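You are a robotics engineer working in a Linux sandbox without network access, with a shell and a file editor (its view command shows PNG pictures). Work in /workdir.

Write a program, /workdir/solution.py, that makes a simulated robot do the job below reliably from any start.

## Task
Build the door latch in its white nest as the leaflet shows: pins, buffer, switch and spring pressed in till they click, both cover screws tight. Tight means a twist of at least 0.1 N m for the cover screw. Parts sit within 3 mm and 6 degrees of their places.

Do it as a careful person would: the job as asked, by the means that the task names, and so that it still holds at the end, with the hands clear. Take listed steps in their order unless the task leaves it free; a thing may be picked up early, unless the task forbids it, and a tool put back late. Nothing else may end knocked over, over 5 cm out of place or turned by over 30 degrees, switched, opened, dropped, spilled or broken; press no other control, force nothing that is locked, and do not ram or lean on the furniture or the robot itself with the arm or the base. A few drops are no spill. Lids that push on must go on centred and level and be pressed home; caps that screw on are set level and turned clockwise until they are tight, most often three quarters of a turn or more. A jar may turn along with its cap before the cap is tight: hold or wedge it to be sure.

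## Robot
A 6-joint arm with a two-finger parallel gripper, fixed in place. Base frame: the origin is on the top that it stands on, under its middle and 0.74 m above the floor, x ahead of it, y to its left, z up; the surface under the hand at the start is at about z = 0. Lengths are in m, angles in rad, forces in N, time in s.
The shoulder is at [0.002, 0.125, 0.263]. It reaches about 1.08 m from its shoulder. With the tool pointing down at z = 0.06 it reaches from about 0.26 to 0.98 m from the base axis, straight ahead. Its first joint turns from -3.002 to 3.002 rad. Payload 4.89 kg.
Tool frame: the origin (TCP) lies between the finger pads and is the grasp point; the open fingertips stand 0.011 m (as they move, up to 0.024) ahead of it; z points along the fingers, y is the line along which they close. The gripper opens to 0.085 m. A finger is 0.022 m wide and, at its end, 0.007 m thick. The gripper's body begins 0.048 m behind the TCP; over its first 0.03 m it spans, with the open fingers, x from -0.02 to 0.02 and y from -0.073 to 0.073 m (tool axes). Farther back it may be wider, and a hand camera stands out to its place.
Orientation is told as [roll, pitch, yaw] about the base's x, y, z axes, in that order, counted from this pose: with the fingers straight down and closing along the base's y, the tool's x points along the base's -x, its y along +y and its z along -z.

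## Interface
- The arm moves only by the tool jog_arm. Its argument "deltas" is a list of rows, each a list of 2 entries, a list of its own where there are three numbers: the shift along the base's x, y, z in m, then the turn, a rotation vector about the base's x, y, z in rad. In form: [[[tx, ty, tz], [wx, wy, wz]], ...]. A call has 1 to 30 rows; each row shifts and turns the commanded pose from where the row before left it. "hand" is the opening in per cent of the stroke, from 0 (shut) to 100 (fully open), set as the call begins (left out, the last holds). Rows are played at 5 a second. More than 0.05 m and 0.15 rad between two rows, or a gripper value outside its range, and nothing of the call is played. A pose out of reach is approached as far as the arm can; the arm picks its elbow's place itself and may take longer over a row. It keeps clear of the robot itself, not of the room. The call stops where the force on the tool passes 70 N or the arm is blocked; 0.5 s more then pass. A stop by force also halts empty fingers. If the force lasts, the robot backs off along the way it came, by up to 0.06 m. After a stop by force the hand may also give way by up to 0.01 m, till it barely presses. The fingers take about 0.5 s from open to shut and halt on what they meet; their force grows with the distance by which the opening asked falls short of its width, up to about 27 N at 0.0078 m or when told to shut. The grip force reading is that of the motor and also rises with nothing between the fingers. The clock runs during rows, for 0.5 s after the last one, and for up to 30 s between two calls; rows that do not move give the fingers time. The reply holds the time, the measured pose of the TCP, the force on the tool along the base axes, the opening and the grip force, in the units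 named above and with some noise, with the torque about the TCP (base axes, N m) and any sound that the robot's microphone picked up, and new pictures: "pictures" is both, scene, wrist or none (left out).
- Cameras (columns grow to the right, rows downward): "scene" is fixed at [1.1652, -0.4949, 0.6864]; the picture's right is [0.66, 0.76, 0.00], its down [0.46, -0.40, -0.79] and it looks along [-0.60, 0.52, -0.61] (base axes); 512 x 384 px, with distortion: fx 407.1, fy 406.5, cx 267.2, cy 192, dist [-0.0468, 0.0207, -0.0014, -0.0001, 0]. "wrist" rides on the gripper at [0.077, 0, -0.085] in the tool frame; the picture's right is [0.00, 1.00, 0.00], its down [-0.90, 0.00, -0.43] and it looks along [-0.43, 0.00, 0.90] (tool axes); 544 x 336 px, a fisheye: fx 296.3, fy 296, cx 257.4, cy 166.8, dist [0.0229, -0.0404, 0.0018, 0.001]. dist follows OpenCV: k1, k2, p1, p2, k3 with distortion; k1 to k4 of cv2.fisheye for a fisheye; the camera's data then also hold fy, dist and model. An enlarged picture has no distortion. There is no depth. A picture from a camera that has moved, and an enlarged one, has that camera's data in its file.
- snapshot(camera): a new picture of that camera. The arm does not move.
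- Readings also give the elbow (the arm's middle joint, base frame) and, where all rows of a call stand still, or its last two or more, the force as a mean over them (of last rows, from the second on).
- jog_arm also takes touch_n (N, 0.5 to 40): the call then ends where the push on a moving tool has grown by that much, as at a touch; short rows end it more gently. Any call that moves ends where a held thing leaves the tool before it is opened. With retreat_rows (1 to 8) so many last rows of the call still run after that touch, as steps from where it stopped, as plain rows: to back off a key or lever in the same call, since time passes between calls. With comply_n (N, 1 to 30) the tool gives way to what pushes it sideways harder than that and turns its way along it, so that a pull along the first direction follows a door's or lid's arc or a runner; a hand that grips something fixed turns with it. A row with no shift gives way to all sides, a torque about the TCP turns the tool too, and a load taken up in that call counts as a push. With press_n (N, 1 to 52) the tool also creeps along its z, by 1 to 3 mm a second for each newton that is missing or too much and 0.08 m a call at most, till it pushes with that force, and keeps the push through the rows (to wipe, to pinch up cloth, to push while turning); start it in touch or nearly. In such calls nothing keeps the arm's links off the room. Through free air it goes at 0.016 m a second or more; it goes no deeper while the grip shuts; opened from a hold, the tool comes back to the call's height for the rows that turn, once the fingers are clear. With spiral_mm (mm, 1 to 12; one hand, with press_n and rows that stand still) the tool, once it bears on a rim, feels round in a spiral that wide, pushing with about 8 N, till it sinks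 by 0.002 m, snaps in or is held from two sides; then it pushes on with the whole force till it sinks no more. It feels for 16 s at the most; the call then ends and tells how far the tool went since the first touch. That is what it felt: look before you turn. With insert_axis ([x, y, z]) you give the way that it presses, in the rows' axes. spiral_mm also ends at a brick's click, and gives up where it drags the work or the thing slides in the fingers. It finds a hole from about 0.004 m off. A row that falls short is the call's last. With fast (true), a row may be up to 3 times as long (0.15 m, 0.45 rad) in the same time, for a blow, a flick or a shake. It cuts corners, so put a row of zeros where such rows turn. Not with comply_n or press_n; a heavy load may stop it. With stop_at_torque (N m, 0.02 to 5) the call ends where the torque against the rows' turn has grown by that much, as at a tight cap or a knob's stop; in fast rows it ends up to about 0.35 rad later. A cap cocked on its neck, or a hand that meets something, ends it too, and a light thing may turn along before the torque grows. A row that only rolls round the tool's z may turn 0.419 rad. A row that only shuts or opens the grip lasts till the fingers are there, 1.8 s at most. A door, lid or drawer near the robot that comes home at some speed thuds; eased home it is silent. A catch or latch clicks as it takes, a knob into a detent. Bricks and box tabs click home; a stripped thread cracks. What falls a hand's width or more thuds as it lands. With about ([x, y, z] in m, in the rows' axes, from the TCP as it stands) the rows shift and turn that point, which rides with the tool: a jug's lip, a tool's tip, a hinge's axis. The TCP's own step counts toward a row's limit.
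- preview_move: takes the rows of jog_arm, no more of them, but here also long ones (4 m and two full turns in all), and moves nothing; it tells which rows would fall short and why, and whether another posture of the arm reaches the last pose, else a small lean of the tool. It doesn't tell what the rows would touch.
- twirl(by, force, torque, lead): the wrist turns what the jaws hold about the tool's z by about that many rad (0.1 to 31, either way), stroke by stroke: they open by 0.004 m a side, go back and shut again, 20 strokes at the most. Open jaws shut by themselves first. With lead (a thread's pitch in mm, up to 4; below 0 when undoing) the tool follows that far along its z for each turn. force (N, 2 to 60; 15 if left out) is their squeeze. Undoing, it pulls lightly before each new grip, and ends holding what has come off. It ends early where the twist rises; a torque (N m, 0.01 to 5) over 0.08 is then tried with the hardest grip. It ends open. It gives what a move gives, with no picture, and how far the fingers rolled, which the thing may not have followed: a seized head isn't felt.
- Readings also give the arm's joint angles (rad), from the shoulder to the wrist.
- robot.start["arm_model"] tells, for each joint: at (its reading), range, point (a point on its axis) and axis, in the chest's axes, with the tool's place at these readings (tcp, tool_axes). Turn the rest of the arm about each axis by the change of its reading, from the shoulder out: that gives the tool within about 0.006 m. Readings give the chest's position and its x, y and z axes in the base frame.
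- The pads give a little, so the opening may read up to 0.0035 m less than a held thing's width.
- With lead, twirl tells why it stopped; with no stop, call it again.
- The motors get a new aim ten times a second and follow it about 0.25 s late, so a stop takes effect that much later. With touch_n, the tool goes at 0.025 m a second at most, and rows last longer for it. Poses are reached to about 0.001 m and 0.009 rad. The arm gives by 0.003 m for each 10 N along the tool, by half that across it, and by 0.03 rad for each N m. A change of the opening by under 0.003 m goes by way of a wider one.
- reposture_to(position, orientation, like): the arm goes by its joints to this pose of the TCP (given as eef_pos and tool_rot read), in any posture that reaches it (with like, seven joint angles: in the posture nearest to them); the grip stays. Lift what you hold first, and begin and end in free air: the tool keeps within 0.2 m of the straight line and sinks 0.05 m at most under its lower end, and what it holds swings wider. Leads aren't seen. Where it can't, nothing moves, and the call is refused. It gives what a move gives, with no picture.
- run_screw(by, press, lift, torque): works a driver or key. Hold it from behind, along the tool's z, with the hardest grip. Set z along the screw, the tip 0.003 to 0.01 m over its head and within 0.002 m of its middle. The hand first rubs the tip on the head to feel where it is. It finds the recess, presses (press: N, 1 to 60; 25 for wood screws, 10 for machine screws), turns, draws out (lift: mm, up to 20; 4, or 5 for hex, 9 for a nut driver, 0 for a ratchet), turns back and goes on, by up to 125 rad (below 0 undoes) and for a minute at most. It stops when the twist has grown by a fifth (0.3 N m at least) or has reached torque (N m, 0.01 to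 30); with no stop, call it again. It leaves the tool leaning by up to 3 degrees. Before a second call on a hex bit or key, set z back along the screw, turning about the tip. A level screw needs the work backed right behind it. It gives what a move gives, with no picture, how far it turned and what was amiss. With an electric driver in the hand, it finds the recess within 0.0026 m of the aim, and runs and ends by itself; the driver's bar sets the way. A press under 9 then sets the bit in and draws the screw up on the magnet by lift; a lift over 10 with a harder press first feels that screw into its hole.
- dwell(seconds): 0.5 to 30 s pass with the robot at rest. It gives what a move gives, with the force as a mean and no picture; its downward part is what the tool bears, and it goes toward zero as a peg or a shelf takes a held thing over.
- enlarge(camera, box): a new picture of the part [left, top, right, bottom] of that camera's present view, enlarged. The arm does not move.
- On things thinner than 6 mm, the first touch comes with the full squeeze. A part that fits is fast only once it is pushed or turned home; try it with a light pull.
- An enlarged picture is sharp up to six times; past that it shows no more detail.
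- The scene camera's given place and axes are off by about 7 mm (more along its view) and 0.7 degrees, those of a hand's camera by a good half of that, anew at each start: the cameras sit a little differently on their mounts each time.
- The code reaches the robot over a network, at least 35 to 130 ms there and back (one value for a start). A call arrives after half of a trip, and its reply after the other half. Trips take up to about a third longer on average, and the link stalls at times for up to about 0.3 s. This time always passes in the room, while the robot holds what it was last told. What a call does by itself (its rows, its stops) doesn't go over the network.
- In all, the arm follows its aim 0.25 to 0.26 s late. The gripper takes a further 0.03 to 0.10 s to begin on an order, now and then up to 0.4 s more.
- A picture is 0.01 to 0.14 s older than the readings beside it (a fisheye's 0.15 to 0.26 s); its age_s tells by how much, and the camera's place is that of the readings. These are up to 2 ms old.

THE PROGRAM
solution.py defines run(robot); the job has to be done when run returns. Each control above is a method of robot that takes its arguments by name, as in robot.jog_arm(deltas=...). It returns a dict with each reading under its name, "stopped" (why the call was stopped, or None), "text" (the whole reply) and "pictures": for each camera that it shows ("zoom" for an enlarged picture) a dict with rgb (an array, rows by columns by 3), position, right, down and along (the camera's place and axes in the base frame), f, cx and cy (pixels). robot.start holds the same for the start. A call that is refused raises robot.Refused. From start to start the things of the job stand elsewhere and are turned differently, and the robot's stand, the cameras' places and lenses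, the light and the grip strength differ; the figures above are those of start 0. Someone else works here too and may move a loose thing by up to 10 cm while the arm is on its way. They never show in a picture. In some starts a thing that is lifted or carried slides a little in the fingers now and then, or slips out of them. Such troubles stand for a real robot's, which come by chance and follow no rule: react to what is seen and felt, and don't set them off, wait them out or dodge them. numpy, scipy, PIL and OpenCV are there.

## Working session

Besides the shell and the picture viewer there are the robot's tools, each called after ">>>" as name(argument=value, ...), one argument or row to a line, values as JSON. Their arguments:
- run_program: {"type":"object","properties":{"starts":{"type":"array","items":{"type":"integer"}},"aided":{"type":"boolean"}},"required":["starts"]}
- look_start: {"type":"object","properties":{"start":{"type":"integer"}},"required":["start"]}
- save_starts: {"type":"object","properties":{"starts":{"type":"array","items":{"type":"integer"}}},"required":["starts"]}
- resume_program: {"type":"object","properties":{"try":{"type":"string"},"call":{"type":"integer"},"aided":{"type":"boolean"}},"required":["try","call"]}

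Start 0 reads:
clock: 0.0
eef_pos: [0.377, 0.295, 0.3332]
tool_rot: [0.0, 0.002, 0.0]
ft_force: [0.0, -0.1, 0.3]
torque: [-0.01, 0.0, 0.0]
width: 0.085
grasp_force: 0.0
joint angles: [0.435, -0.154, 0.0, 2.002, 1.848, 1.571, 0.435]
elbow: [-0.0005, -0.0175, 0.6842]
chest position: [0.0002, -0.0001, 0.2629]
chest axes: [[1.0, -0.0002, 0.0], [0.0002, 1.0, 0.0], [0.0, 0.0, 1.0]]
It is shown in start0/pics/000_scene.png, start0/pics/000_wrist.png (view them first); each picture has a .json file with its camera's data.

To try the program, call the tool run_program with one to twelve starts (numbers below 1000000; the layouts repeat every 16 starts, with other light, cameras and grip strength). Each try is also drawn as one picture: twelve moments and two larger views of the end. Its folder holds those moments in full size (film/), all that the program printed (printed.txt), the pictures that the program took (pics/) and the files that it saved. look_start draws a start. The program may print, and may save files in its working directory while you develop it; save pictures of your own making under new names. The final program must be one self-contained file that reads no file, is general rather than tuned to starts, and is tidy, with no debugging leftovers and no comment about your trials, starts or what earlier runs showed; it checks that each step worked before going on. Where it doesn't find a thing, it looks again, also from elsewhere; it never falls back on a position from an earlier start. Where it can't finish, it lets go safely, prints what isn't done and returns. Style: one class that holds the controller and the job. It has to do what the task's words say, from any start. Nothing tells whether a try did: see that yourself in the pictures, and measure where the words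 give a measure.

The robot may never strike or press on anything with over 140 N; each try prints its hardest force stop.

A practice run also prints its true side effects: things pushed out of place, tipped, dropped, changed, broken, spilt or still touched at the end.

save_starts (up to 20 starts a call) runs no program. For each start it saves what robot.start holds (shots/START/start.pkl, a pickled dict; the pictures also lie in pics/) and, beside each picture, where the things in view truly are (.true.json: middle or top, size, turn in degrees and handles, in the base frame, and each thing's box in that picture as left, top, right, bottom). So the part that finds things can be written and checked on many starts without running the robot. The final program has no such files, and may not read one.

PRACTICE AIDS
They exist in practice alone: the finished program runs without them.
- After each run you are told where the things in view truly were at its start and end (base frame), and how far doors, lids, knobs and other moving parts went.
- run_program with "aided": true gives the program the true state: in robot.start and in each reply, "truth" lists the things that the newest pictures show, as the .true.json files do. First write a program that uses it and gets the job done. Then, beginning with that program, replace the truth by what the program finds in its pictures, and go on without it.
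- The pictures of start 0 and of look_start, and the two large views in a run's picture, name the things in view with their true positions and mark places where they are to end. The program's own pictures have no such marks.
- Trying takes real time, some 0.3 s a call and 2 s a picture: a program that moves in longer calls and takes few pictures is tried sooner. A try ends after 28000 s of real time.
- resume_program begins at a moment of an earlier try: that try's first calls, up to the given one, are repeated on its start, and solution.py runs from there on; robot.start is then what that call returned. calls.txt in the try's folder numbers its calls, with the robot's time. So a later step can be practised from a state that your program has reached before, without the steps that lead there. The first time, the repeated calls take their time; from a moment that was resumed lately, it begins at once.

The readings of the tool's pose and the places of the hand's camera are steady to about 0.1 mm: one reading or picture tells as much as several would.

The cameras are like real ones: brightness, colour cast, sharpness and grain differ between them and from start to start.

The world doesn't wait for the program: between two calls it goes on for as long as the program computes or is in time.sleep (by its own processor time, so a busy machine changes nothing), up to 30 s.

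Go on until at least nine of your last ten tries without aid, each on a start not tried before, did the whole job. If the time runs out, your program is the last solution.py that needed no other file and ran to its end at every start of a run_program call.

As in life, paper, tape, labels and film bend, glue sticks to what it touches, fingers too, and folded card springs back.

```bash
cd /workdir; ls -laR . | head -50; cat start0/pics/*.json; nproc; free -g; python3 -V
```

```text
.:
total 16
drwxr-xr-x  4 agent agent 4096 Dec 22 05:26 .
drwxr-xr-x 22 root  root  4096 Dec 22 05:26 ..
drwxr-xr-x  2 agent agent 4096 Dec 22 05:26 pics
drwxr-xr-x  3 agent agent 4096 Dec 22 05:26 start0

./pics:
total 8
drwxr-xr-x 2 agent agent 4096 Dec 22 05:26 .
drwxr-xr-x 4 agent agent 4096 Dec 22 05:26 ..

./start0:
total 12
drwxr-xr-x 3 agent agent 4096 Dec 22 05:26 .
drwxr-xr-x 4 agent agent 4096 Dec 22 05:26 ..
drwxr-xr-x 2 agent agent 4096 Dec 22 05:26 pics

./start0/pics:
total 520
drwxr-xr-x 2 agent agent   4096 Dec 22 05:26 .
drwxr-xr-x 3 agent agent   4096 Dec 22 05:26 ..
-rw-r--r-- 1 agent agent    277 Jan  1  1970 000_scene.json
-rw-r--r-- 1 agent agent 275734 Jan  1  1970 000_scene.png
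-rw-r--r-- 1 agent agent    269 Jan  1  1970 000_wrist.json
-rw-r--r-- 1 agent agent 235742 Jan  1  1970 000_wrist.png
{"position": [1.1652, -0.4949, 0.6864], "right": [0.6551, 0.7556, 0.0], "down": [0.4631, -0.4015, -0.7901], "along": [-0.597, 0.5176, -0.6129], "f": 407.1, "cx": 267.2, "cy": 192.0, "fy": 406.5, "dist": [-0.0468, 0.0207, -0.0014, -0.0001, 0], "model": "radial", "age_s": 0.122}{"position": [0.2998, 0.2948, 0.4182], "right": [0.0015, 1.0, 0.001], "down": [0.9026, -0.0017, 0.4304], "along": [0.4304, 0.0002, -0.9026], "f": 296.3, "cx": 257.4, "cy": 166.8, "fy": 296.0, "dist": [0.0229, -0.0404, 0.0018, 0.001], "model": "fisheye", "age_s": 0.223}2
               total        used        free      shared  buff/cache   available
Mem:               3           0           3           0           0           3
Swap:              0           0           0
Python 3.13.15
```

View /workdir/start0/pics/000_scene.png

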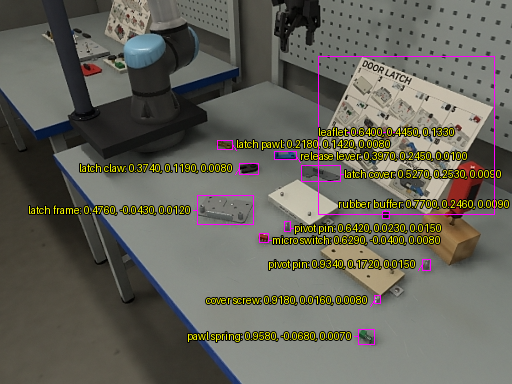

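View /workdir/start0/pics/000_wrist.png

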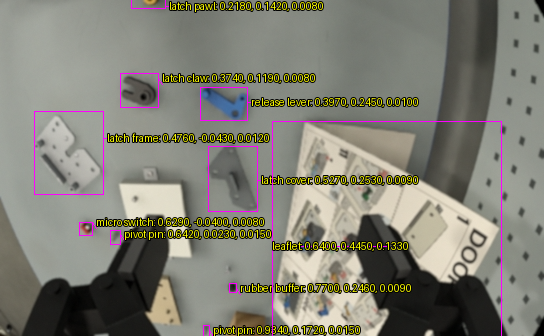

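>>> save_starts(
  starts=[0,1,2,3,4,5,6,7,8,9,10,11,12,13,14,15],
)

```text
shots/0: start.pkl, pics/000_scene.true.json, pics/000_wrist.true.json
shots/1: start.pkl, pics/000_scene.true.json, pics/000_wrist.true.json
shots/2: start.pkl, pics/000_scene.true.json, pics/000_wrist.true.json
shots/3: start.pkl, pics/000_scene.true.json, pics/000_wrist.true.json
shots/4: start.pkl, pics/000_scene.true.json, pics/000_wrist.true.json
shots/5: start.pkl, pics/000_scene.true.json, pics/000_wrist.true.json
shots/6: start.pkl, pics/000_scene.true.json, pics/000_wrist.true.json
shots/7: start.pkl, pics/000_scene.true.json, pics/000_wrist.true.json
shots/8: start.pkl, pics/000_scene.true.json, pics/000_wrist.true.json
shots/9: start.pkl, pics/000_scene.true.json, pics/000_wrist.true.json
shots/10: start.pkl, pics/000_scene.true.json, pics/000_wrist.true.json
start 11: the simulator could not run this start; take another
shots/12: start.pkl, pics/000_scene.true.json, pics/000_wrist.true.json
shots/13: start.pkl, pics/000_scene.true.json, pics/000_wrist.true.json
shots/14: start.pkl, pics/000_scene.true.json, pics/000_wrist.true.json
shots/15: start.pkl, pics/000_scene.true.json, pics/000_wrist.true.json
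```

>>> look_start(
  start=1,
)

```text
clock: 0.0
eef_pos: [0.4878, -0.0682, 0.3381]
tool_rot: [0.0, 0.0, 0.0]
ft_force: [0.8, 0.8, 0.2]
torque: [0.02, 0.0, 0.0]
width: 0.0854
grasp_force: 0.1
joint angles: [-0.473, -0.157, 0.0, 1.993, 1.836, 1.571, -0.473]
elbow: [0.0042, 0.0347, 0.6804]
chest position: [-0.0001, 0.0001, 0.263]
chest axes: [[1.0, 0.0, 0.0], [0.0, 1.0, 0.0], [0.0, 0.0, 1.0]]
pictures: runs/002_start1/pics/000_scene.png, runs/002_start1/pics/000_wrist.png
```

```bash
cd /workdir; find . -type f | head -40; cat shots/0/pics/000_scene.true.json; echo; cat shots/0/pics/000_wrist.true.json; python3 -c "
import pickle
d=pickle.load(open('shots/0/start.pkl','rb'))
for k,v in d.items():
    if k!='pictures': print(k, ':', v)
for k,v in d['pictures'].items():
    print(k,{a:(b if a!='rgb' else b.shape) for a,b in v.items()})
"; pip list 2>/dev/null
```

```text
./shots/3/start.pkl
./shots/3/pics/000_wrist.true.json
./shots/3/pics/000_scene.png
./shots/3/pics/000_wrist.json
./shots/3/pics/000_scene.json
./shots/3/pics/000_scene.true.json
./shots/3/pics/000_wrist.png
./shots/8/start.pkl
./shots/8/pics/000_wrist.true.json
./shots/8/pics/000_scene.png
./shots/8/pics/000_wrist.json
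./shots/8/pics/000_scene.json
./shots/8/pics/000_scene.true.json
./shots/8/pics/000_wrist.png
./shots/5/start.pkl
./shots/5/pics/000_wrist.true.json
./shots/5/pics/000_scene.png
./shots/5/pics/000_wrist.json
./shots/5/pics/000_scene.json
./shots/5/pics/000_scene.true.json
./shots/5/pics/000_wrist.png
./shots/9/start.pkl
./shots/9/pics/000_wrist.true.json
./shots/9/pics/000_scene.png
./shots/9/pics/000_wrist.json
./shots/9/pics/000_scene.json
./shots/9/pics/000_scene.true.json
./shots/9/pics/000_wrist.png
./shots/2/start.pkl
./shots/2/pics/000_wrist.true.json
./shots/2/pics/000_scene.png
./shots/2/pics/000_wrist.json
./shots/2/pics/000_scene.json
./shots/2/pics/000_scene.true.json
./shots/2/pics/000_wrist.png
./shots/13/start.pkl
./shots/13/pics/000_wrist.true.json
./shots/13/pics/000_scene.png
./shots/13/pics/000_wrist.json
./shots/13/pics/000_scene.json
{"time_s": 0.0, "things": [{"name": "latch frame", "centre": [0.476, -0.043, 0.012], "size": [0.13, 0.084, 0.023], "yaw": -146.0, "tilt": 0, "foot_top_z": [0.0, 0.023], "box": [197, 195, 253, 224]}, {"name": "latch claw", "centre": [0.374, 0.119, 0.008], "size": [0.055, 0.033, 0.016], "yaw": -114.0, "tilt": 0, "foot_top_z": [0.0, 0.016], "box": [239, 163, 258, 174]}, {"name": "latch pawl", "centre": [0.218, 0.142, 0.008], "size": [0.031, 0.056, 0.016], "yaw": -61.0, "tilt": 0, "foot_top_z": [0.0, 0.016], "box": [217, 140, 232, 149]}, {"name": "release lever", "centre": [0.397, 0.245, 0.01], "size": [0.066, 0.041, 0.02], "yaw": -101.0, "tilt": 0, "foot_top_z": [0.0, 0.02], "box": [274, 151, 296, 159]}, {"name": "latch cover", "centre": [0.527, 0.253, 0.009], "size": [0.122, 0.054, 0.017], "yaw": 18.0, "tilt": 0, "foot_top_z": [0.0, 0.017], "box": [301, 165, 340, 181]}, {"name": "pivot pin", "centre": [0.934, 0.172, 0.015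], "size": [0.014, 0.014, 0.029], "yaw": 6.0, "tilt": 0, "foot_top_z": [0.0, 0.029], "box": [422, 259, 430, 270]}, {"name": "pivot pin", "centre": [0.642, 0.023, 0.015], "size": [0.014, 0.014, 0.029], "yaw": -117.0, "tilt": 0, "foot_top_z": [0.0, 0.029], "box": [284, 221, 290, 231]}, {"name": "rubber buffer", "centre": [0.77, 0.246, 0.009], "size": [0.015, 0.015, 0.018], "yaw": 79.0, "tilt": 0, "foot_top_z": [0.0, 0.018], "box": [382, 211, 389, 218]}, {"name": "micro switch", "centre": [0.629, -0.04, 0.008], "size": [0.022, 0.017, 0.017], "yaw": -151.0, "tilt": 0, "foot_top_z": [0.0, 0.017], "box": [259, 233, 268, 242]}, {"name": "pawl spring", "centre": [0.958, -0.068, 0.007], "size": [0.027, 0.012, 0.016], "yaw": -164.0, "tilt": 11, "foot_top_z": [-0.004, 0.017], "box": [358, 329, 374, 344]}, {"name": "cover screw", "centre": [0.918, 0.016, 0.008], "size": [0.011, 0.011, 0.016], "yaw": 108.0, "tilt": 0, "foot_top_z": [0.0, 0.016], "box": [374, 295, 380, 303]}, {"name": "leaflet", "centre": [0.64, 0.445, 0.133], "size": [0.42, 0.193, 0.265], "yaw": -5.0, "tilt": 0, "foot_top_z": [0.0, 0.265], "box": [318, 56, 494, 214]}]}
{"time_s": 0.0, "things": [{"name": "latch frame", "centre": [0.476, -0.043, 0.012], "size": [0.13, 0.084, 0.023], "yaw": -146.0, "tilt": 0, "foot_top_z": [0.0, 0.023], "box": [34, 111, 103, 194]}, {"name": "latch claw", "centre": [0.374, 0.119, 0.008], "size": [0.055, 0.033, 0.016], "yaw": -114.0, "tilt": 0, "foot_top_z": [0.0, 0.016], "box": [120, 73, 158, 107]}, {"name": "latch pawl", "centre": [0.218, 0.142, 0.008], "size": [0.031, 0.056, 0.016], "yaw": -61.0, "tilt": 0, "foot_top_z": [0.0, 0.016], "box": [131, -36, 165, 8]}, {"name": "release lever", "centre": [0.397, 0.245, 0.01], "size": [0.066, 0.041, 0.02], "yaw": -101.0, "tilt": 0, "foot_top_z":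 [0.0, 0.02], "box": [200, 87, 247, 120]}, {"name": "latch cover", "centre": [0.527, 0.253, 0.009], "size": [0.122, 0.054, 0.017], "yaw": 18.0, "tilt": 0, "foot_top_z": [0.0, 0.017], "box": [208, 146, 257, 211]}, {"name": "pivot pin", "centre": [0.934, 0.172, 0.015], "size": [0.014, 0.014, 0.029], "yaw": 6.0, "tilt": 0, "foot_top_z": [0.0, 0.029], "box": [203, 325, 209, 336]}, {"name": "pivot pin", "centre": [0.642, 0.023, 0.015], "size": [0.014, 0.014, 0.029], "yaw": -117.0, "tilt": 0, "foot_top_z": [0.0, 0.029], "box": [110, 230, 120, 244]}, {"name": "rubber buffer", "centre": [0.77, 0.246, 0.009], "size": [0.015, 0.015, 0.018], "yaw": 79.0, "tilt": 0, "foot_top_z": [0.0, 0.018], "box": [229, 283, 236, 292]}, {"name": "micro switch", "centre": [0.629, -0.04, 0.008], "size": [0.022, 0.017, 0.017], "yaw": -151.0, "tilt": 0, "foot_top_z": [0.0, 0.017], "box": [79, 222, 92, 235]}, {"name": "pawl spring", "centre": [0.958, -0.068, 0.007], "size": [0.027, 0.012, 0.016], "yaw": -164.0, "tilt": 11, "foot_top_z": [-0.004, 0.017]}, {"name": "cover screw", "centre": [0.918, 0.016, 0.008], "size": [0.011, 0.011, 0.016], "yaw": 108.0, "tilt": 0, "foot_top_z": [0.0, 0.016]}, {"name": "leaflet", "centre": [0.64, 0.445, 0.133], "size": [0.42, 0.193, 0.265], "yaw": -5.0, "tilt": 0, "foot_top_z": [0.0, 0.265], "box": [272, 121, 501, 366]}]}stopped : None
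text : clock: 0.0
eef_pos: [0.377, 0.295, 0.3332]
tool_rot: [0.0, 0.002, 0.0]
ft_force: [0.0, -0.1, 0.3]
torque: [-0.01, 0.0, 0.0]
width: 0.085
grasp_force: 0.0
joint angles: [0.435, -0.154, 0.0, 2.002, 1.848, 1.571, 0.435]
elbow: [-0.0005, -0.0175, 0.6842]
chest position: [0.0002, -0.0001, 0.2629]
chest axes: [[1.0, -0.0002, 0.0], [0.0002, 1.0, 0.0], [0.0, 0.0, 1.0]]
clock : 0.0
eef_pos : [0.377, 0.295, 0.3332]
tool_rot : [0.0, 0.002, 0.0]
ft_force : [0.0, -0.1, 0.3]
torque : [-0.01, 0.0, 0.0]
width : 0.085
grasp_force : 0.0
joint angles : [0.435, -0.154, 0.0, 2.002, 1.848, 1.571, 0.435]
elbow : [-0.0005, -0.0175, 0.6842]
chest position : [0.0002, -0.0001, 0.2629]
chest axes : [[1.0, -0.0002, 0.0], [0.0002, 1.0, 0.0], [0.0, 0.0, 1.0]]
arm_model : {'at': [0.43476, -0.15289, 0.0, 2.00224, 1.84848, 1.57027, 0.43459], 'range': [[-2.96706, 2.96706], [-1.65806, 1.95477], [0.0, 0.0], [0.03491, 2.86234], [-1.15192, 4.76475], [-2.96706, 2.96706], [-3.05433, 3.05433]], 'point': [[0.06, 0.0, 0.0], [0.0019, 0.1252, 0.0], [0.0019, 0.1252, 0.0], [-0.0017, -0.0209, 0.4201], [0.3402, 0.1378, 0.3123], [0.2867, 0.253, 0.3123], [0.3773, 0.2951, 0.2122]], 'axis': [[0.0, 0.0, 1.0], [-0.4212, 0.907, 0.0], [0.0, 0.0, 0.0], [-0.4212, 0.907, 0.0], [0.4212, -0.907, 0.0], [-0.907, -0.4212, 0.0008], [-0.0009, 0.0002, -1.0]], 'slides': [False, False, False, False, False, False, False], 'tcp': [0.3772, 0.2952, 0.0702], 'tool_axes': [[-1.0, -0.0001, 0.0009], [-0.0001, 1.0, 0.0002], [-0.0009, 0.0002, -1.0]]}
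scene {'position': array([ 1.1652, -0.4949,  0.6864]), 'right': array([0.6551, 0.7556, 0.    ]), 'down': array([ 0.4631, -0.4015, -0.7901]), 'along': array([-0.597 ,  0.5176, -0.6129]), 'f': 407.1, 'cx': 267.2, 'cy': 192.0, 'fy': 406.5, 'dist': array([-0.0468,  0.0207, -0.0014, -0.0001,  0.    ]), 'model': 'radial', 'age_s': 0.122, 'rgb': (384, 512, 3)}
wrist {'position': array([0.2998, 0.2948, 0.4182]), 'right': array([0.0015, 1.    , 0.001 ]), 'down': array([ 0.9026, -0.0017,  0.4304]), 'along': array([ 4.304e-01,  2.000e-04, -9.026e-01]), 'f': 296.3, 'cx': 257.4, 'cy': 166.8, 'fy': 296.0, 'dist': array([ 0.0229, -0.0404,  0.0018,  0.001 ]), 'model': 'fisheye', 'age_s': 0.223, 'rgb': (336, 544, 3)}
```

View /workdir/runs/002_start1/pics/000_scene.png

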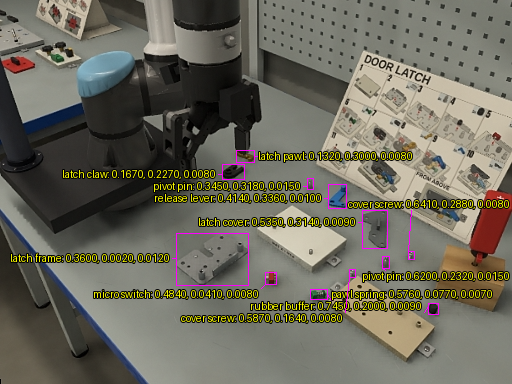

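```bash
cd /workdir; mkdir -p tmp; cat > tmp/mont.py <<'E'
import pickle, numpy as np, json, glob
from PIL import Image, ImageDraw
S=[0,1,2,3,4,5,6,7,8,9,10,12,13,14,15]
for part,ss in enumerate([S[:6],S[6:12],S[12:]]):
    M=Image.new('RGB',(512*3,384*2))
    for i,s in enumerate(ss):
        d=pickle.load(open(f'shots/{s}/start.pkl','rb'))
        im=Image.fromarray(d['pictures']['scene']['rgb']); ImageDraw.Draw(im).text((5,5),str(s),fill=(255,255,0))
        M.paste(im,((i%3)*512,(i//3)*384))
    M.save(f'tmp/m{part}.png')
for s in S:
    d=pickle.load(open(f'shots/{s}/start.pkl','rb'))
    print(s,d['eef_pos'],d['pictures']['scene']['position'],d['pictures']['scene']['f'],d['pictures']['scene']['rgb'].shape,d['pictures']['wrist']['f'],d['pictures']['wrist']['rgb'].shape,d['pictures']['wrist']['model'],d['pictures']['wrist']['position']-d['eef_pos'], d['pictures']['wrist']['along'])
    for t in json.load(open(f'shots/{s}/pics/000_scene.true.json'))['things']:
        print('    ',t['name'],t['centre'],t['size'],t['yaw'],t['tilt'])
E
python3 tmp/mont.py
```

```text
0 [0.377, 0.295, 0.3332] [ 1.1652 -0.4949  0.6864] 407.1 (384, 512, 3) 296.3 (336, 544, 3) fisheye [-0.0772 -0.0002  0.085 ] [ 4.304e-01  2.000e-04 -9.026e-01]
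     latch frame [0.476, -0.043, 0.012] [0.13, 0.084, 0.023] -146.0 0
     latch claw [0.374, 0.119, 0.008] [0.055, 0.033, 0.016] -114.0 0
     latch pawl [0.218, 0.142, 0.008] [0.031, 0.056, 0.016] -61.0 0
     release lever [0.397, 0.245, 0.01] [0.066, 0.041, 0.02] -101.0 0
     latch cover [0.527, 0.253, 0.009] [0.122, 0.054, 0.017] 18.0 0
     pivot pin [0.934, 0.172, 0.015] [0.014, 0.014, 0.029] 6.0 0
     pivot pin [0.642, 0.023, 0.015] [0.014, 0.014, 0.029] -117.0 0
     rubber buffer [0.77, 0.246, 0.009] [0.015, 0.015, 0.018] 79.0 0
     micro switch [0.629, -0.04, 0.008] [0.022, 0.017, 0.017] -151.0 0
     pawl spring [0.958, -0.068, 0.007] [0.027, 0.012, 0.016] -164.0 11
     cover screw [0.918, 0.016, 0.008] [0.011, 0.011, 0.016] 108.0 0
     leaflet [0.64, 0.445, 0.133] [0.42, 0.193, 0.265] -5.0 0
1 [0.4878, -0.0682, 0.3381] [ 0.9378 -0.415   0.7158] 484.5 (384, 512, 3) 296.3 (336, 544, 3) fisheye [-0.0767 -0.0007  0.0847] [ 4.307e-01 -7.000e-04 -9.025e-01]
     latch frame [0.36, 0.002, 0.012] [0.13, 0.084, 0.023] -87.0 0
     latch claw [0.167, 0.227, 0.008] [0.055, 0.033, 0.016] 97.0 0
     latch pawl [0.132, 0.3, 0.008] [0.031, 0.056, 0.016] 107.0 0
     release lever [0.414, 0.336, 0.01] [0.066, 0.041, 0.02] 126.0 0
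     latch cover [0.535, 0.314, 0.009] [0.122, 0.054, 0.017] -57.0 0
     pivot pin [0.62, 0.232, 0.015] [0.014, 0.014, 0.029] 63.0 0
     pivot pin [0.345, 0.318, 0.015] [0.014, 0.014, 0.029] -47.0 0
     rubber buffer [0.745, 0.2, 0.009] [0.015, 0.015, 0.018] -63.0 0
     micro switch [0.484, 0.041, 0.008] [0.022, 0.017, 0.017] -45.0 0
     pawl spring [0.576, 0.077, 0.007] [0.027, 0.012, 0.016] -116.0 11
     cover screw [0.587, 0.164, 0.008] [0.011, 0.011, 0.016] 34.0 0
     cover screw [0.641, 0.288, 0.008] [0.011, 0.011, 0.016] 151.0 0
2 [0.5465, 0.2903, 0.279] [ 1.3758 -0.5018  0.826 ] 505.2 (384, 512, 3) 296.3 (336, 544, 3) fisheye [-0.0776 -0.0005  0.0845] [ 4.311e-01 -6.000e-04 -9.023e-01]
     latch frame [0.465, 0.028, 0.012] [0.13, 0.084, 0.023] 175.0 0
     latch claw [0.338, 0.333, 0.008] [0.055, 0.033, 0.016] -121.0 0
     latch pawl [0.178, 0.164, 0.008] [0.031, 0.056, 0.016] -22.0 0
     release lever [0.256, 0.217, 0.01] [0.066, 0.041, 0.02] -46.0 0
     latch cover [0.48, 0.347, 0.009] [0.122, 0.054, 0.017] 147.0 0
     pivot pin [0.486, 0.121, 0.015] [0.014, 0.014, 0.029] 18.0 0
     pivot pin [0.619, 0.148, 0.015] [0.014, 0.014, 0.029] -127.0 0
     rubber buffer [0.7, 0.068, 0.009] [0.015, 0.015, 0.018] -134.0 0
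     micro switch [0.898, 0.14, 0.008] [0.022, 0.017, 0.017] -162.0 0
     pawl spring [0.535, 0.115, 0.007] [0.027, 0.012, 0.016] -13.0 11
     cover screw [0.593, 0.065, 0.008] [0.011, 0.011, 0.016] 103.0 0
     cover screw [0.663, 0.335, 0.008] [0.011, 0.011, 0.016] 106.0 0
     electric cross screwdriver [0.813, 0.316, 0.159] [0.042, 0.042, 0.134] -32.0 0
     leaflet [0.466, 0.529, 0.133] [0.42, 0.193, 0.265] 0.0 0Traceback (most recent call last):
  File "/workdir/tmp/mont.py", line 15, in <module>
    print('    ',t['name'],t['centre'],t['size'],t['yaw'],t['tilt'])
                                       ~^^^^^^^^
KeyError: 'size'
```

View /workdir/tmp/m0.png

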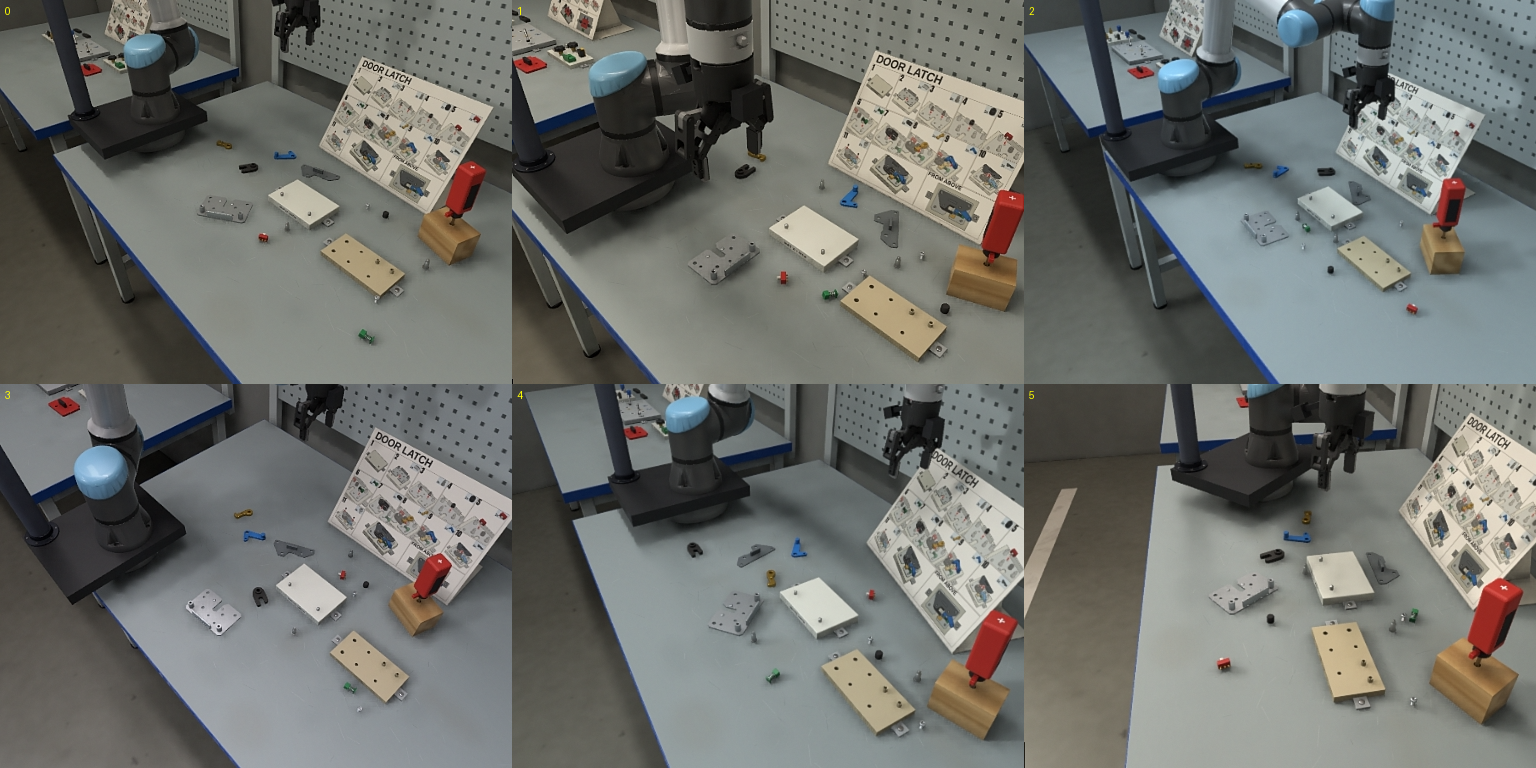

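View /workdir/tmp/m1.png

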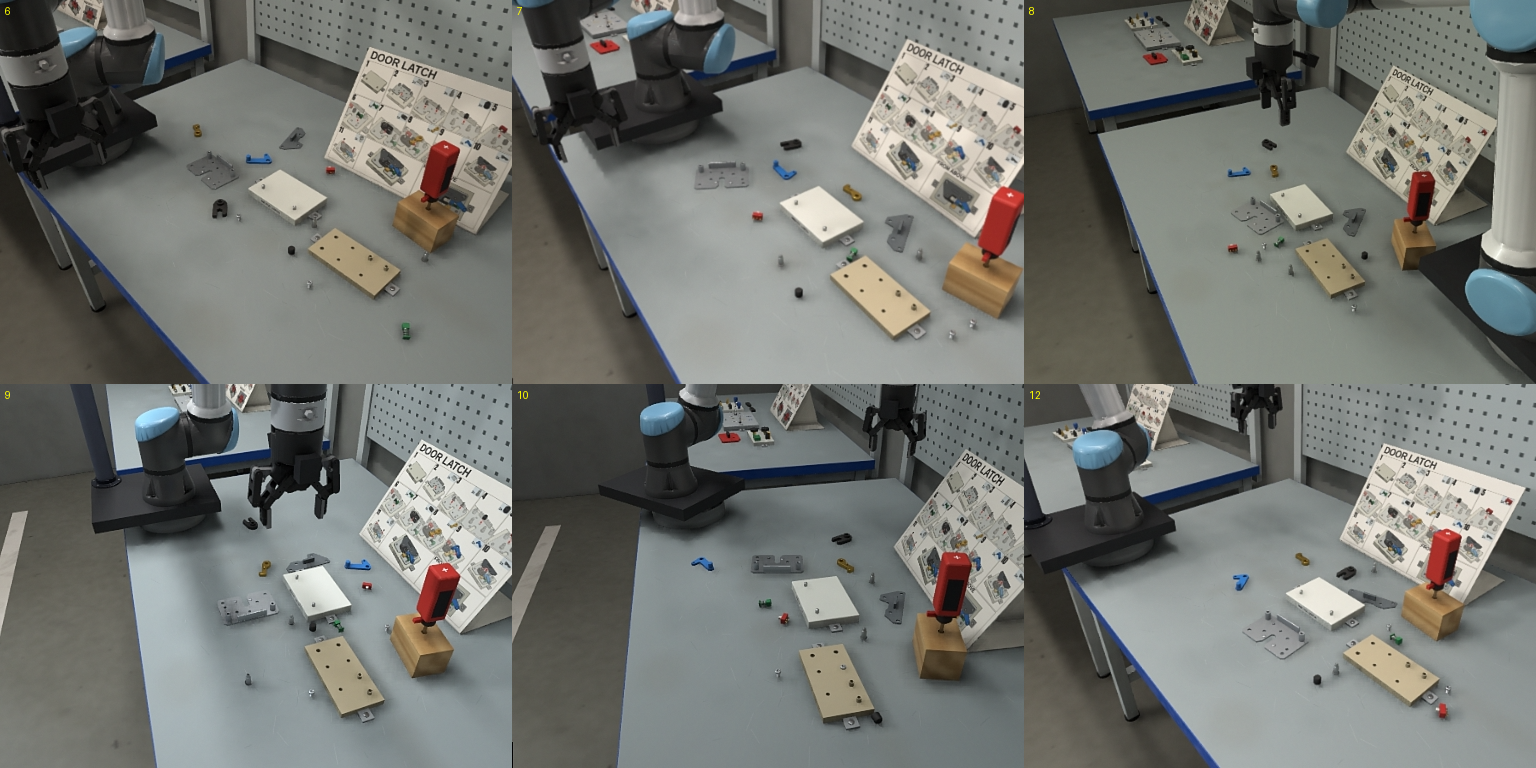

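```bash
cd /workdir; cat > tmp/lst.py <<'E'
import pickle, numpy as np, json, glob
S=[0,1,2,3,4,5,6,7,8,9,10,12,13,14,15]
for s in S:
    d=pickle.load(open(f'shots/{s}/start.pkl','rb'))
    print(s,d['eef_pos'],d['tool_rot'],d['pictures']['scene']['position'],d['pictures']['scene']['f'],d['pictures']['wrist']['f'],d['pictures']['wrist']['position']-d['eef_pos'], d['chest position'])
    out=[]
    for t in json.load(open(f'shots/{s}/pics/000_scene.true.json'))['things']:
        if 'size' in t: out.append(f"{t['name'].split()[-1]} {t['centre'][0]:.2f},{t['centre'][1]:.2f},{t['centre'][2]:.3f} y{t['yaw']:.0f} t{t['tilt']}")
        else: print('   ',t)
    print('   ',' | '.join(out))
E
python3 tmp/lst.py
```

```text
0 [0.377, 0.295, 0.3332] [0.0, 0.002, 0.0] [ 1.1652 -0.4949  0.6864] 407.1 296.3 [-0.0772 -0.0002  0.085 ] [0.0002, -0.0001, 0.2629]
    frame 0.48,-0.04,0.012 y-146 t0 | claw 0.37,0.12,0.008 y-114 t0 | pawl 0.22,0.14,0.008 y-61 t0 | lever 0.40,0.24,0.010 y-101 t0 | cover 0.53,0.25,0.009 y18 t0 | pin 0.93,0.17,0.015 y6 t0 | pin 0.64,0.02,0.015 y-117 t0 | buffer 0.77,0.25,0.009 y79 t0 | switch 0.63,-0.04,0.008 y-151 t0 | spring 0.96,-0.07,0.007 y-164 t11 | screw 0.92,0.02,0.008 y108 t0 | leaflet 0.64,0.45,0.133 y-5 t0
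1 [0.4878, -0.0682, 0.3381] [0.0, 0.0, 0.0] [ 0.9378 -0.415   0.7158] 484.5 296.3 [-0.0767 -0.0007  0.0847] [-0.0001, 0.0001, 0.263]
    frame 0.36,0.00,0.012 y-87 t0 | claw 0.17,0.23,0.008 y97 t0 | pawl 0.13,0.30,0.008 y107 t0 | lever 0.41,0.34,0.010 y126 t0 | cover 0.54,0.31,0.009 y-57 t0 | pin 0.62,0.23,0.015 y63 t0 | pin 0.34,0.32,0.015 y-47 t0 | buffer 0.74,0.20,0.009 y-63 t0 | switch 0.48,0.04,0.008 y-45 t0 | spring 0.58,0.08,0.007 y-116 t11 | screw 0.59,0.16,0.008 y34 t0 | screw 0.64,0.29,0.008 y151 t0
2 [0.5465, 0.2903, 0.279] [0.0, -0.002, 0.0] [ 1.3758 -0.5018  0.826 ] 505.2 296.3 [-0.0776 -0.0005  0.0845] [-0.0001, -0.0001, 0.263]
    {'name': 'way bar (green end pushed in: it drives in; red: o', 'centre': [0.811, 0.312, 0.108], 'moves': 'slides', 'axis': [-0.54, -0.84, -0.01], 'now': 0.005, 'shut_open': [-0.005, 0.005], 'box': [409, 222, 431, 227]}
    {'name': 'electric cross screwdriver shaft', 'centre': [0.814, 0.316, 0.055], 'moves': 'turns', 'axis': [0.0, -0.01, 1.0], 'pivot': [0.814, 0.317, 0.006], 'now': -0.0, 'shut_open': [0.0, 360.0], 'box': [418, 232, 422, 239]}
    frame 0.47,0.03,0.012 y175 t0 | claw 0.34,0.33,0.008 y-121 t0 | pawl 0.18,0.16,0.008 y-22 t0 | lever 0.26,0.22,0.010 y-46 t0 | cover 0.48,0.35,0.009 y147 t0 | pin 0.49,0.12,0.015 y18 t0 | pin 0.62,0.15,0.015 y-127 t0 | buffer 0.70,0.07,0.009 y-134 t0 | switch 0.90,0.14,0.008 y-162 t0 | spring 0.54,0.12,0.007 y-13 t11 | screw 0.59,0.07,0.008 y103 t0 | screw 0.66,0.34,0.008 y106 t0 | screwdriver 0.81,0.32,0.159 y-32 t0 | leaflet 0.47,0.53,0.133 y0 t0
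3 [0.2962, 0.4711, 0.3144] [0.0, 0.0, 0.0] [ 0.8742 -0.2329  0.8883] 405.7 296.3 [-0.0775  0.0002  0.0849] [0.0001, 0.0, 0.2633]
    frame 0.36,0.05,0.012 y-175 t0 | claw 0.41,0.17,0.008 y-23 t0 | pawl 0.15,0.34,0.008 y-10 t0 | lever 0.24,0.30,0.010 y52 t0 | cover 0.36,0.34,0.009 y27 t0 | pin 0.55,0.15,0.015 y24 t0 | pin 0.49,0.45,0.015 y134 t0 | buffer 0.58,0.40,0.009 y121 t0 | switch 0.52,0.38,0.008 y-60 t0 | spring 0.74,0.14,0.007 y-165 t11 | screw 0.79,0.12,0.008 y6 t0 | leaflet 0.56,0.60,0.133 y0 t0
4 [0.5587, 0.3232, 0.2727] [0.0, -0.002, 0.002] [ 1.1848 -0.372   0.6693] 438.1 296.3 [-0.0769 -0.0006  0.0846] [-0.0, -0.0, 0.263]
    frame 0.52,-0.10,0.012 y-51 t0 | claw 0.24,-0.09,0.008 y0 t0 | pawl 0.45,0.03,0.008 y77 t0 | lever 0.38,0.15,0.010 y168 t0 | cover 0.33,0.04,0.009 y-77 t0 | pin 0.62,-0.10,0.015 y8 t0 | pin 0.86,0.12,0.015 y40 t0 | buffer 0.78,0.09,0.009 y110 t0 | switch 0.63,0.20,0.008 y-44 t0 | spring 0.72,-0.12,0.007 y102 t11 | screw 0.74,0.11,0.008 y-111 t0 | screw 0.95,0.06,0.008 y73 t0 | leaflet 0.67,0.38,0.133 y-14 t0 | screwdriver 0.96,0.14,0.159 y19 t0
5 [0.4376, -0.3053, 0.2628] [0.0, 0.0, 0.0] [ 0.8065 -0.9996  0.6244] 468.1 296.3 [-0.0765 -0.0003  0.0848] [0.0001, -0.0002, 0.263]
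    {'name': 'way bar (green end pushed in: it drives in; red: o', 'centre': [0.771, -0.422, 0.108], 'moves': 'slides', 'axis': [-0.32, -0.95, -0.01], 'now': 0.005, 'shut_open': [-0.005, 0.005], 'box': [444, 264, 456, 276]}
    {'name': 'electric cross screwdriver shaft', 'centre': [0.773, -0.417, 0.055], 'moves': 'turns', 'axis': [0.0, -0.01, 1.0], 'pivot': [0.773, -0.417, 0.006], 'now': -0.0, 'shut_open': [0.0, 360.0], 'box': [450, 273, 458, 283]}
    frame 0.30,-0.42,0.012 y-102 t0 | claw 0.27,-0.28,0.008 y-116 t0 | pawl 0.24,-0.08,0.008 y-139 t0 | lever 0.27,-0.18,0.010 y-129 t0 | cover 0.50,-0.17,0.009 y131 t0 | pin 0.37,-0.29,0.015 y-100 t0 | pin 0.60,-0.35,0.015 y-110 t0 | buffer 0.40,-0.46,0.009 y-171 t0 | switch 0.40,-0.60,0.008 y-124 t0 | spring 0.62,-0.29,0.007 y100 t11 | screw 0.61,-0.31,0.008 y165 t0 | screw 0.71,-0.49,0.008 y93 t0 | screwdriver 0.77,-0.42,0.159 y-18 t0 | leaflet 0.64,0.01,0.133 y-45 t0
6 [0.5154, -0.2167, 0.2996] [-0.002, 0.0, 0.0] [ 1.1168 -0.3812  0.7031] 447.0 296.3 [-0.0775  0.0005  0.0848] [0.0001, 0.0, 0.263]
    frame 0.34,0.16,0.012 y-4 t0 | claw 0.47,0.08,0.008 y-41 t0 | pawl 0.16,0.25,0.008 y-105 t0 | lever 0.39,0.28,0.010 y-109 t0 | cover 0.39,0.42,0.009 y109 t0 | pin 0.88,0.28,0.015 y41 t0 | pin 0.66,0.19,0.015 y132 t0 | buffer 0.68,0.10,0.009 y-107 t0 | switch 0.56,0.37,0.008 y-136 t0 | spring 0.95,0.11,0.007 y130 t11 | screw 0.53,0.09,0.008 y169 t0 | screw 0.76,0.06,0.008 y-22 t0
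7 [0.4411, -0.2755, 0.2451] [0.0, 0.0, 0.0] [ 1.2175 -0.3929  0.6758] 483.9 296.3 [-0.0781 -0.0002  0.0849] [-0.0001, -0.0003, 0.263]
    frame 0.34,0.02,0.012 y60 t0 | claw 0.32,0.24,0.008 y-106 t0 | pawl 0.57,0.23,0.008 y-81 t0 | lever 0.41,0.15,0.010 y-157 t0 | cover 0.72,0.23,0.009 y-57 t0 | pin 0.81,0.20,0.015 y161 t0 | pin 0.67,-0.03,0.015 y110 t0 | buffer 0.75,-0.05,0.009 y69 t0 | switch 0.52,0.01,0.008 y-136 t0 | spring 0.73,0.10,0.007 y114 t11 | screw 0.97,0.16,0.008 y172 t0 | screw 0.97,0.11,0.008 y177 t0
8 [0.3397, -0.5109, 0.3511] [0.0, 0.0, 0.0] [0.7438 0.3639 0.8065] 505.2 296.3 [-0.0762  0.0006  0.0836] [-0.0011, -0.0001, 0.2629]
    {'name': 'way bar (green end pushed in: it drives in; red: o', 'centre': [0.084, -0.32, 0.109], 'moves': 'slides', 'axis': [0.93, -0.38, -0.01], 'now': 0.005, 'shut_open': [-0.005, 0.005], 'box': [379, 216, 402, 222]}
    {'name': 'electric cross screwdriver shaft', 'centre': [0.079, -0.318, 0.055], 'moves': 'turns', 'axis': [0.01, 0.0, 1.0], 'pivot': [0.079, -0.317, 0.006], 'now': -0.0, 'shut_open': [0.0, 360.0]}
    frame 0.35,-0.62,0.012 y105 t0 | claw 0.16,-0.95,0.008 y105 t0 | pawl 0.21,-0.80,0.008 y175 t0 | lever 0.31,-0.83,0.010 y11 t0 | cover 0.14,-0.50,0.009 y42 t0 | pin 0.41,-0.47,0.015 y10 t0 | pin 0.37,-0.39,0.015 y-6 t0 | buffer 0.19,-0.36,0.009 y-160 t0 | switch 0.45,-0.53,0.008 y-12 t0 | spring 0.34,-0.49,0.007 y-155 t11 | screw 0.30,-0.23,0.008 y-15 t0 | screw 0.38,-0.50,0.008 y-35 t0 | screwdriver 0.08,-0.32,0.159 y68 t0
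9 [0.6189, 0.1528, 0.3116] [-0.002, 0.002, -0.002] [ 1.1564 -0.0727  0.6637] 406.5 296.3 [-0.0757 -0.0002  0.085 ] [-0.0, -0.0, 0.2631]
    {'name': 'way bar (green end pushed in: it drives in; red: o', 'centre': [0.74, 0.383, 0.108], 'moves': 'slides', 'axis': [-0.15, -0.99, -0.01], 'now': 0.005, 'shut_open': [-0.005, 0.005], 'box': [412, 233, 423, 240]}
    {'name': 'electric cross screwdriver shaft', 'centre': [0.74, 0.389, 0.055], 'moves': 'turns', 'axis': [0.0, -0.01, 1.0], 'pivot': [0.741, 0.389, 0.006], 'now': -0.0, 'shut_open': [0.0, 360.0], 'box': [421, 242, 427, 250]}
    frame 0.49,0.10,0.012 y-91 t0 | claw 0.15,0.22,0.008 y-167 t0 | pawl 0.37,0.19,0.008 y71 t0 | lever 0.44,0.42,0.010 y-88 t0 | cover 0.37,0.30,0.009 y-88 t0 | pin 0.57,0.18,0.015 y-85 t0 | pin 0.69,0.04,0.015 y165 t0 | buffer 0.60,0.22,0.009 y76 t0 | switch 0.52,0.40,0.008 y56 t0 | spring 0.62,0.27,0.006 y-180 t90 | screw 0.66,0.37,0.008 y110 t0 | screw 0.76,0.14,0.008 y-119 t0 | screwdriver 0.74,0.39,0.159 y-8 t0 | block 0.74,0.39,0.035 y-8 t0
10 [-0.1134, 0.5817, 0.2682] [0.0, 0.0, 0.0] [0.9572 0.9653 0.6115] 468.1 296.3 [-0.0761  0.0005  0.0848] [0.0002, 0.0, 0.263]
    frame 0.11,0.40,0.012 y-57 t0 | claw -0.09,0.48,0.008 y-25 t0 | pawl 0.03,0.55,0.008 y165 t0 | lever 0.21,0.25,0.010 y94 t0 | cover 0.12,0.71,0.009 y17 t0 | pin 0.26,0.70,0.015 y-33 t0 | pin 0.06,0.64,0.015 y82 t0 | buffer 0.44,0.81,0.008 y141 t90 | switch 0.30,0.54,0.008 y14 t0 | spring 0.27,0.47,0.007 y118 t11 | screw 0.44,0.62,0.008 y42 t0 | screw 0.37,0.71,0.010 y65 t0 | leaflet -0.03,0.82,0.133 y41 t0
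12 [0.2377, 0.3595, 0.3288] [0.0, 0.0, 0.0] [ 1.1701 -0.3087  0.6133] 436.6 296.3 [-0.0759  0.      0.0847] [0.0002, 0.0001, 0.2631]
    frame 0.61,0.11,0.012 y5 t0 | claw 0.54,0.41,0.008 y-85 t0 | pawl 0.41,0.37,0.008 y-89 t0 | lever 0.40,0.18,0.010 y-26 t0 | cover 0.66,0.36,0.009 y20 t0 | pin 0.58,0.47,0.015 y128 t0 | pin 0.77,0.13,0.015 y-123 t0 | buffer 0.77,0.09,0.009 y-3 t0 | switch 0.96,0.20,0.008 y-54 t0 | spring 0.79,0.30,0.007 y-12 t11 | screw 0.76,0.31,0.008 y-157 t0 | screw 0.94,0.26,0.008 y119 t0
13 [0.5018, -0.0669, 0.2677] [0.0, 0.0, 0.0] [ 1.2444 -0.4799  1.0275] 505.2 296.3 [-0.0761 -0.0004  0.085 ] [0.0, -0.0001, 0.2629]
    frame 0.59,0.11,0.012 y18 t0 | claw 0.36,0.34,0.008 y-15 t0 | pawl 0.27,0.29,0.008 y-35 t0 | lever 0.26,0.43,0.010 y68 t0 | cover 0.41,0.05,0.009 y-33 t0 | pin 0.44,0.35,0.015 y146 t0 | pin 0.53,0.41,0.015 y26 t0 | buffer 0.52,0.36,0.009 y-15 t0 | switch 0.92,0.14,0.008 y60 t0 | spring 0.66,0.26,0.006 y-90 t90 | screw 0.59,0.44,0.008 y161 t0
14 [0.5388, -0.1392, 0.3388] [0.0, 0.0, 0.0] [ 1.0212 -0.0611  0.8928] 464.1 296.3 [-0.0761  0.0004  0.0851] [-0.0, -0.0, 0.2628]
    frame 0.55,0.04,0.012 y23 t0 | claw 0.24,0.25,0.008 y56 t0 | pawl 0.37,0.45,0.008 y-51 t0 | lever 0.66,0.32,0.010 y0 t0 | cover 0.43,0.30,0.009 y116 t0 | pin 0.87,0.12,0.015 y-74 t0 | pin 0.84,0.33,0.015 y-148 t0 | buffer 0.74,0.09,0.009 y167 t0 | switch 0.79,0.29,0.008 y45 t0 | spring 0.70,0.10,0.007 y-144 t11 | screw 0.73,0.33,0.008 y33 t0 | screw 0.67,0.13,0.008 y169 t0
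15 [0.5115, -0.2007, 0.3215] [0.0, 0.0, 0.0] [ 1.1696 -0.1988  0.8763] 433.0 296.3 [-0.0765 -0.0002  0.0847] [0.0003, -0.0, 0.2629]
    frame 0.58,0.05,0.012 y-119 t0 | claw 0.44,0.25,0.008 y133 t0 | pawl 0.46,0.34,0.008 y-150 t0 | lever 0.57,0.40,0.010 y78 t0 | cover 0.29,0.37,0.009 y-141 t0 | pin 0.78,0.39,0.015 y90 t0 | pin 0.75,0.30,0.015 y-62 t0 | buffer 0.82,0.34,0.009 y28 t0 | switch 0.69,0.08,0.008 y174 t0 | spring 0.98,0.33,0.007 y-42 t11 | screw 0.72,0.18,0.008 y-163 t0
```

View /workdir/tmp/m2.png

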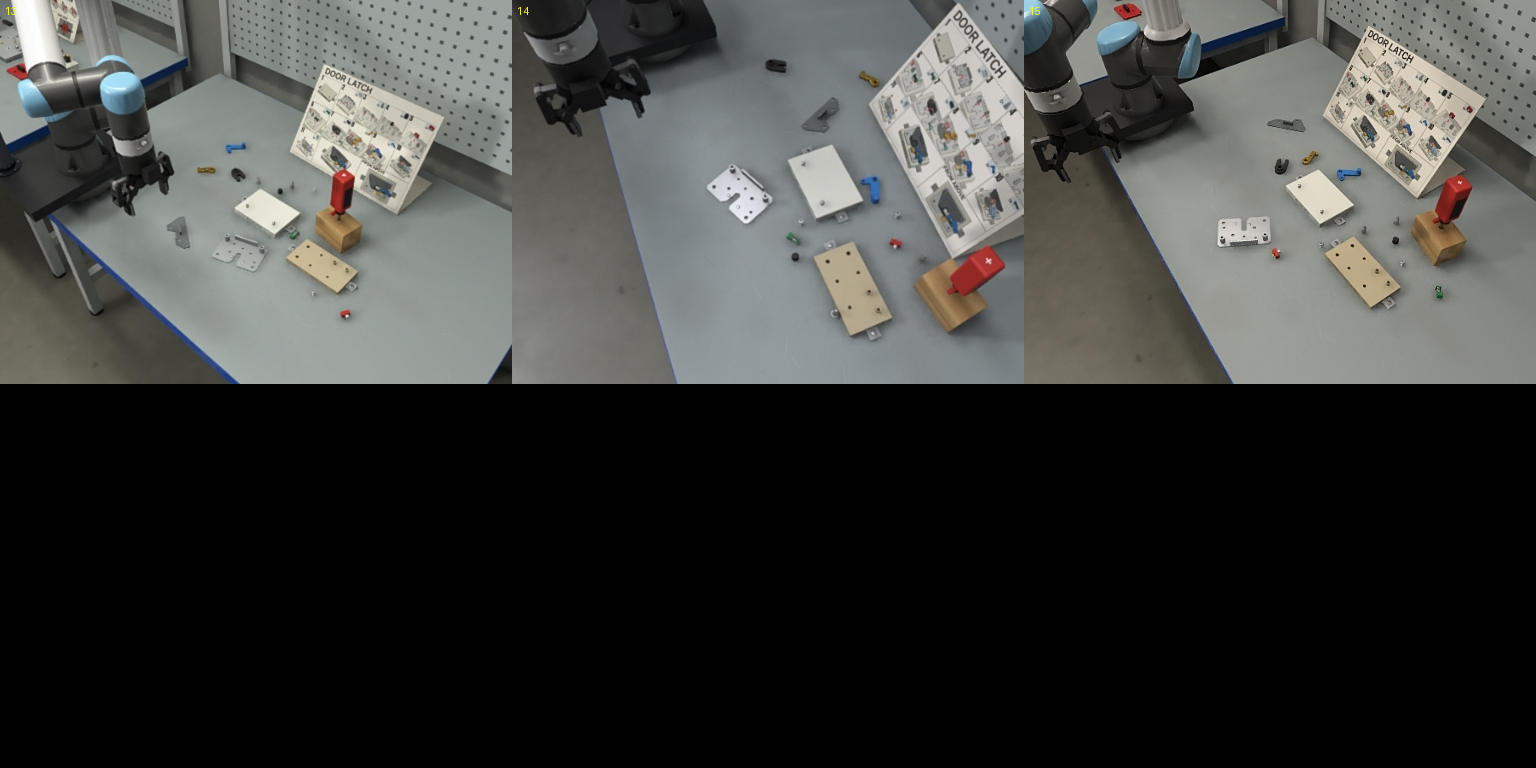

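```bash
cd /workdir; cat > tmp/base.py <<'E'
import numpy as np, pickle, json
from scipy.spatial.transform import Rotation as Rot
from PIL import Image
R0=np.diag([-1.,1.,-1.])
def rpy2R(r): return Rot.from_euler('xyz',r).as_matrix()@R0
class B:
    def __init__(s,robot):
        s.r=robot; s.last=robot.start; s.p=np.array(robot.start['eef_pos'],float); s.R=rpy2R(robot.start['tool_rot']); s.log=[]
    def go(s,p,R=None,hand=None,step=0.05,**k):
        R=s.R if R is None else R
        p=np.array(p,float); d=p-s.p; w=Rot.from_matrix(R@s.R.T).as_rotvec()
        n=int(max(1,np.ceil(np.linalg.norm(d)/(step*.98)),np.ceil(np.linalg.norm(w)/0.147)))
        rows=[[list(d/n),list(w/n)]]*n
        while rows:
            if hand is not None: k['hand']=hand
            s.last=s.r.jog_arm(deltas=rows[:30],**k); rows=rows[30:]
        s.p=p; s.R=R
        return s.last
    def zoom(s,cam,box,name):
        o=s.r.enlarge(camera=cam,box=box); z=o['pictures']['zoom']
        s.log.append((name,z,o.get('truth'),o['eef_pos'],o['tool_rot']))
        return z
    def snap(s,cam,name):
        o=s.r.snapshot(camera=cam); z=o['pictures'][cam]
        s.log.append((name,z,o.get('truth'),o['eef_pos'],o['tool_rot']))
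        return z
    def save(s): pickle.dump(s.log,open('log.pkl','wb'))
E
cat tmp/base.py > solution.py; cat >> solution.py <<'E'
def run(robot):
    b=B(robot)
    print(robot.start['truth'])
    z=b.zoom('scene',[318,56,494,214],'leaf')
    print({k:(v if k!='rgb' else v.shape) for k,v in z.items()})
    R=Rot.from_euler('z',np.radians(85)).as_matrix()@Rot.from_euler('y',-0.45).as_matrix()@R0
    print(b.go([0.62,0.22,0.33],R)['text'])
    b.snap('wrist','w')
    for x in (100,190,280,370):
        for y in (0,70,140):
            b.zoom('wrist',[x,y,x+100,y+80],f'z{x}_{y}')
    b.save()
E
```

```text
(no output)
```

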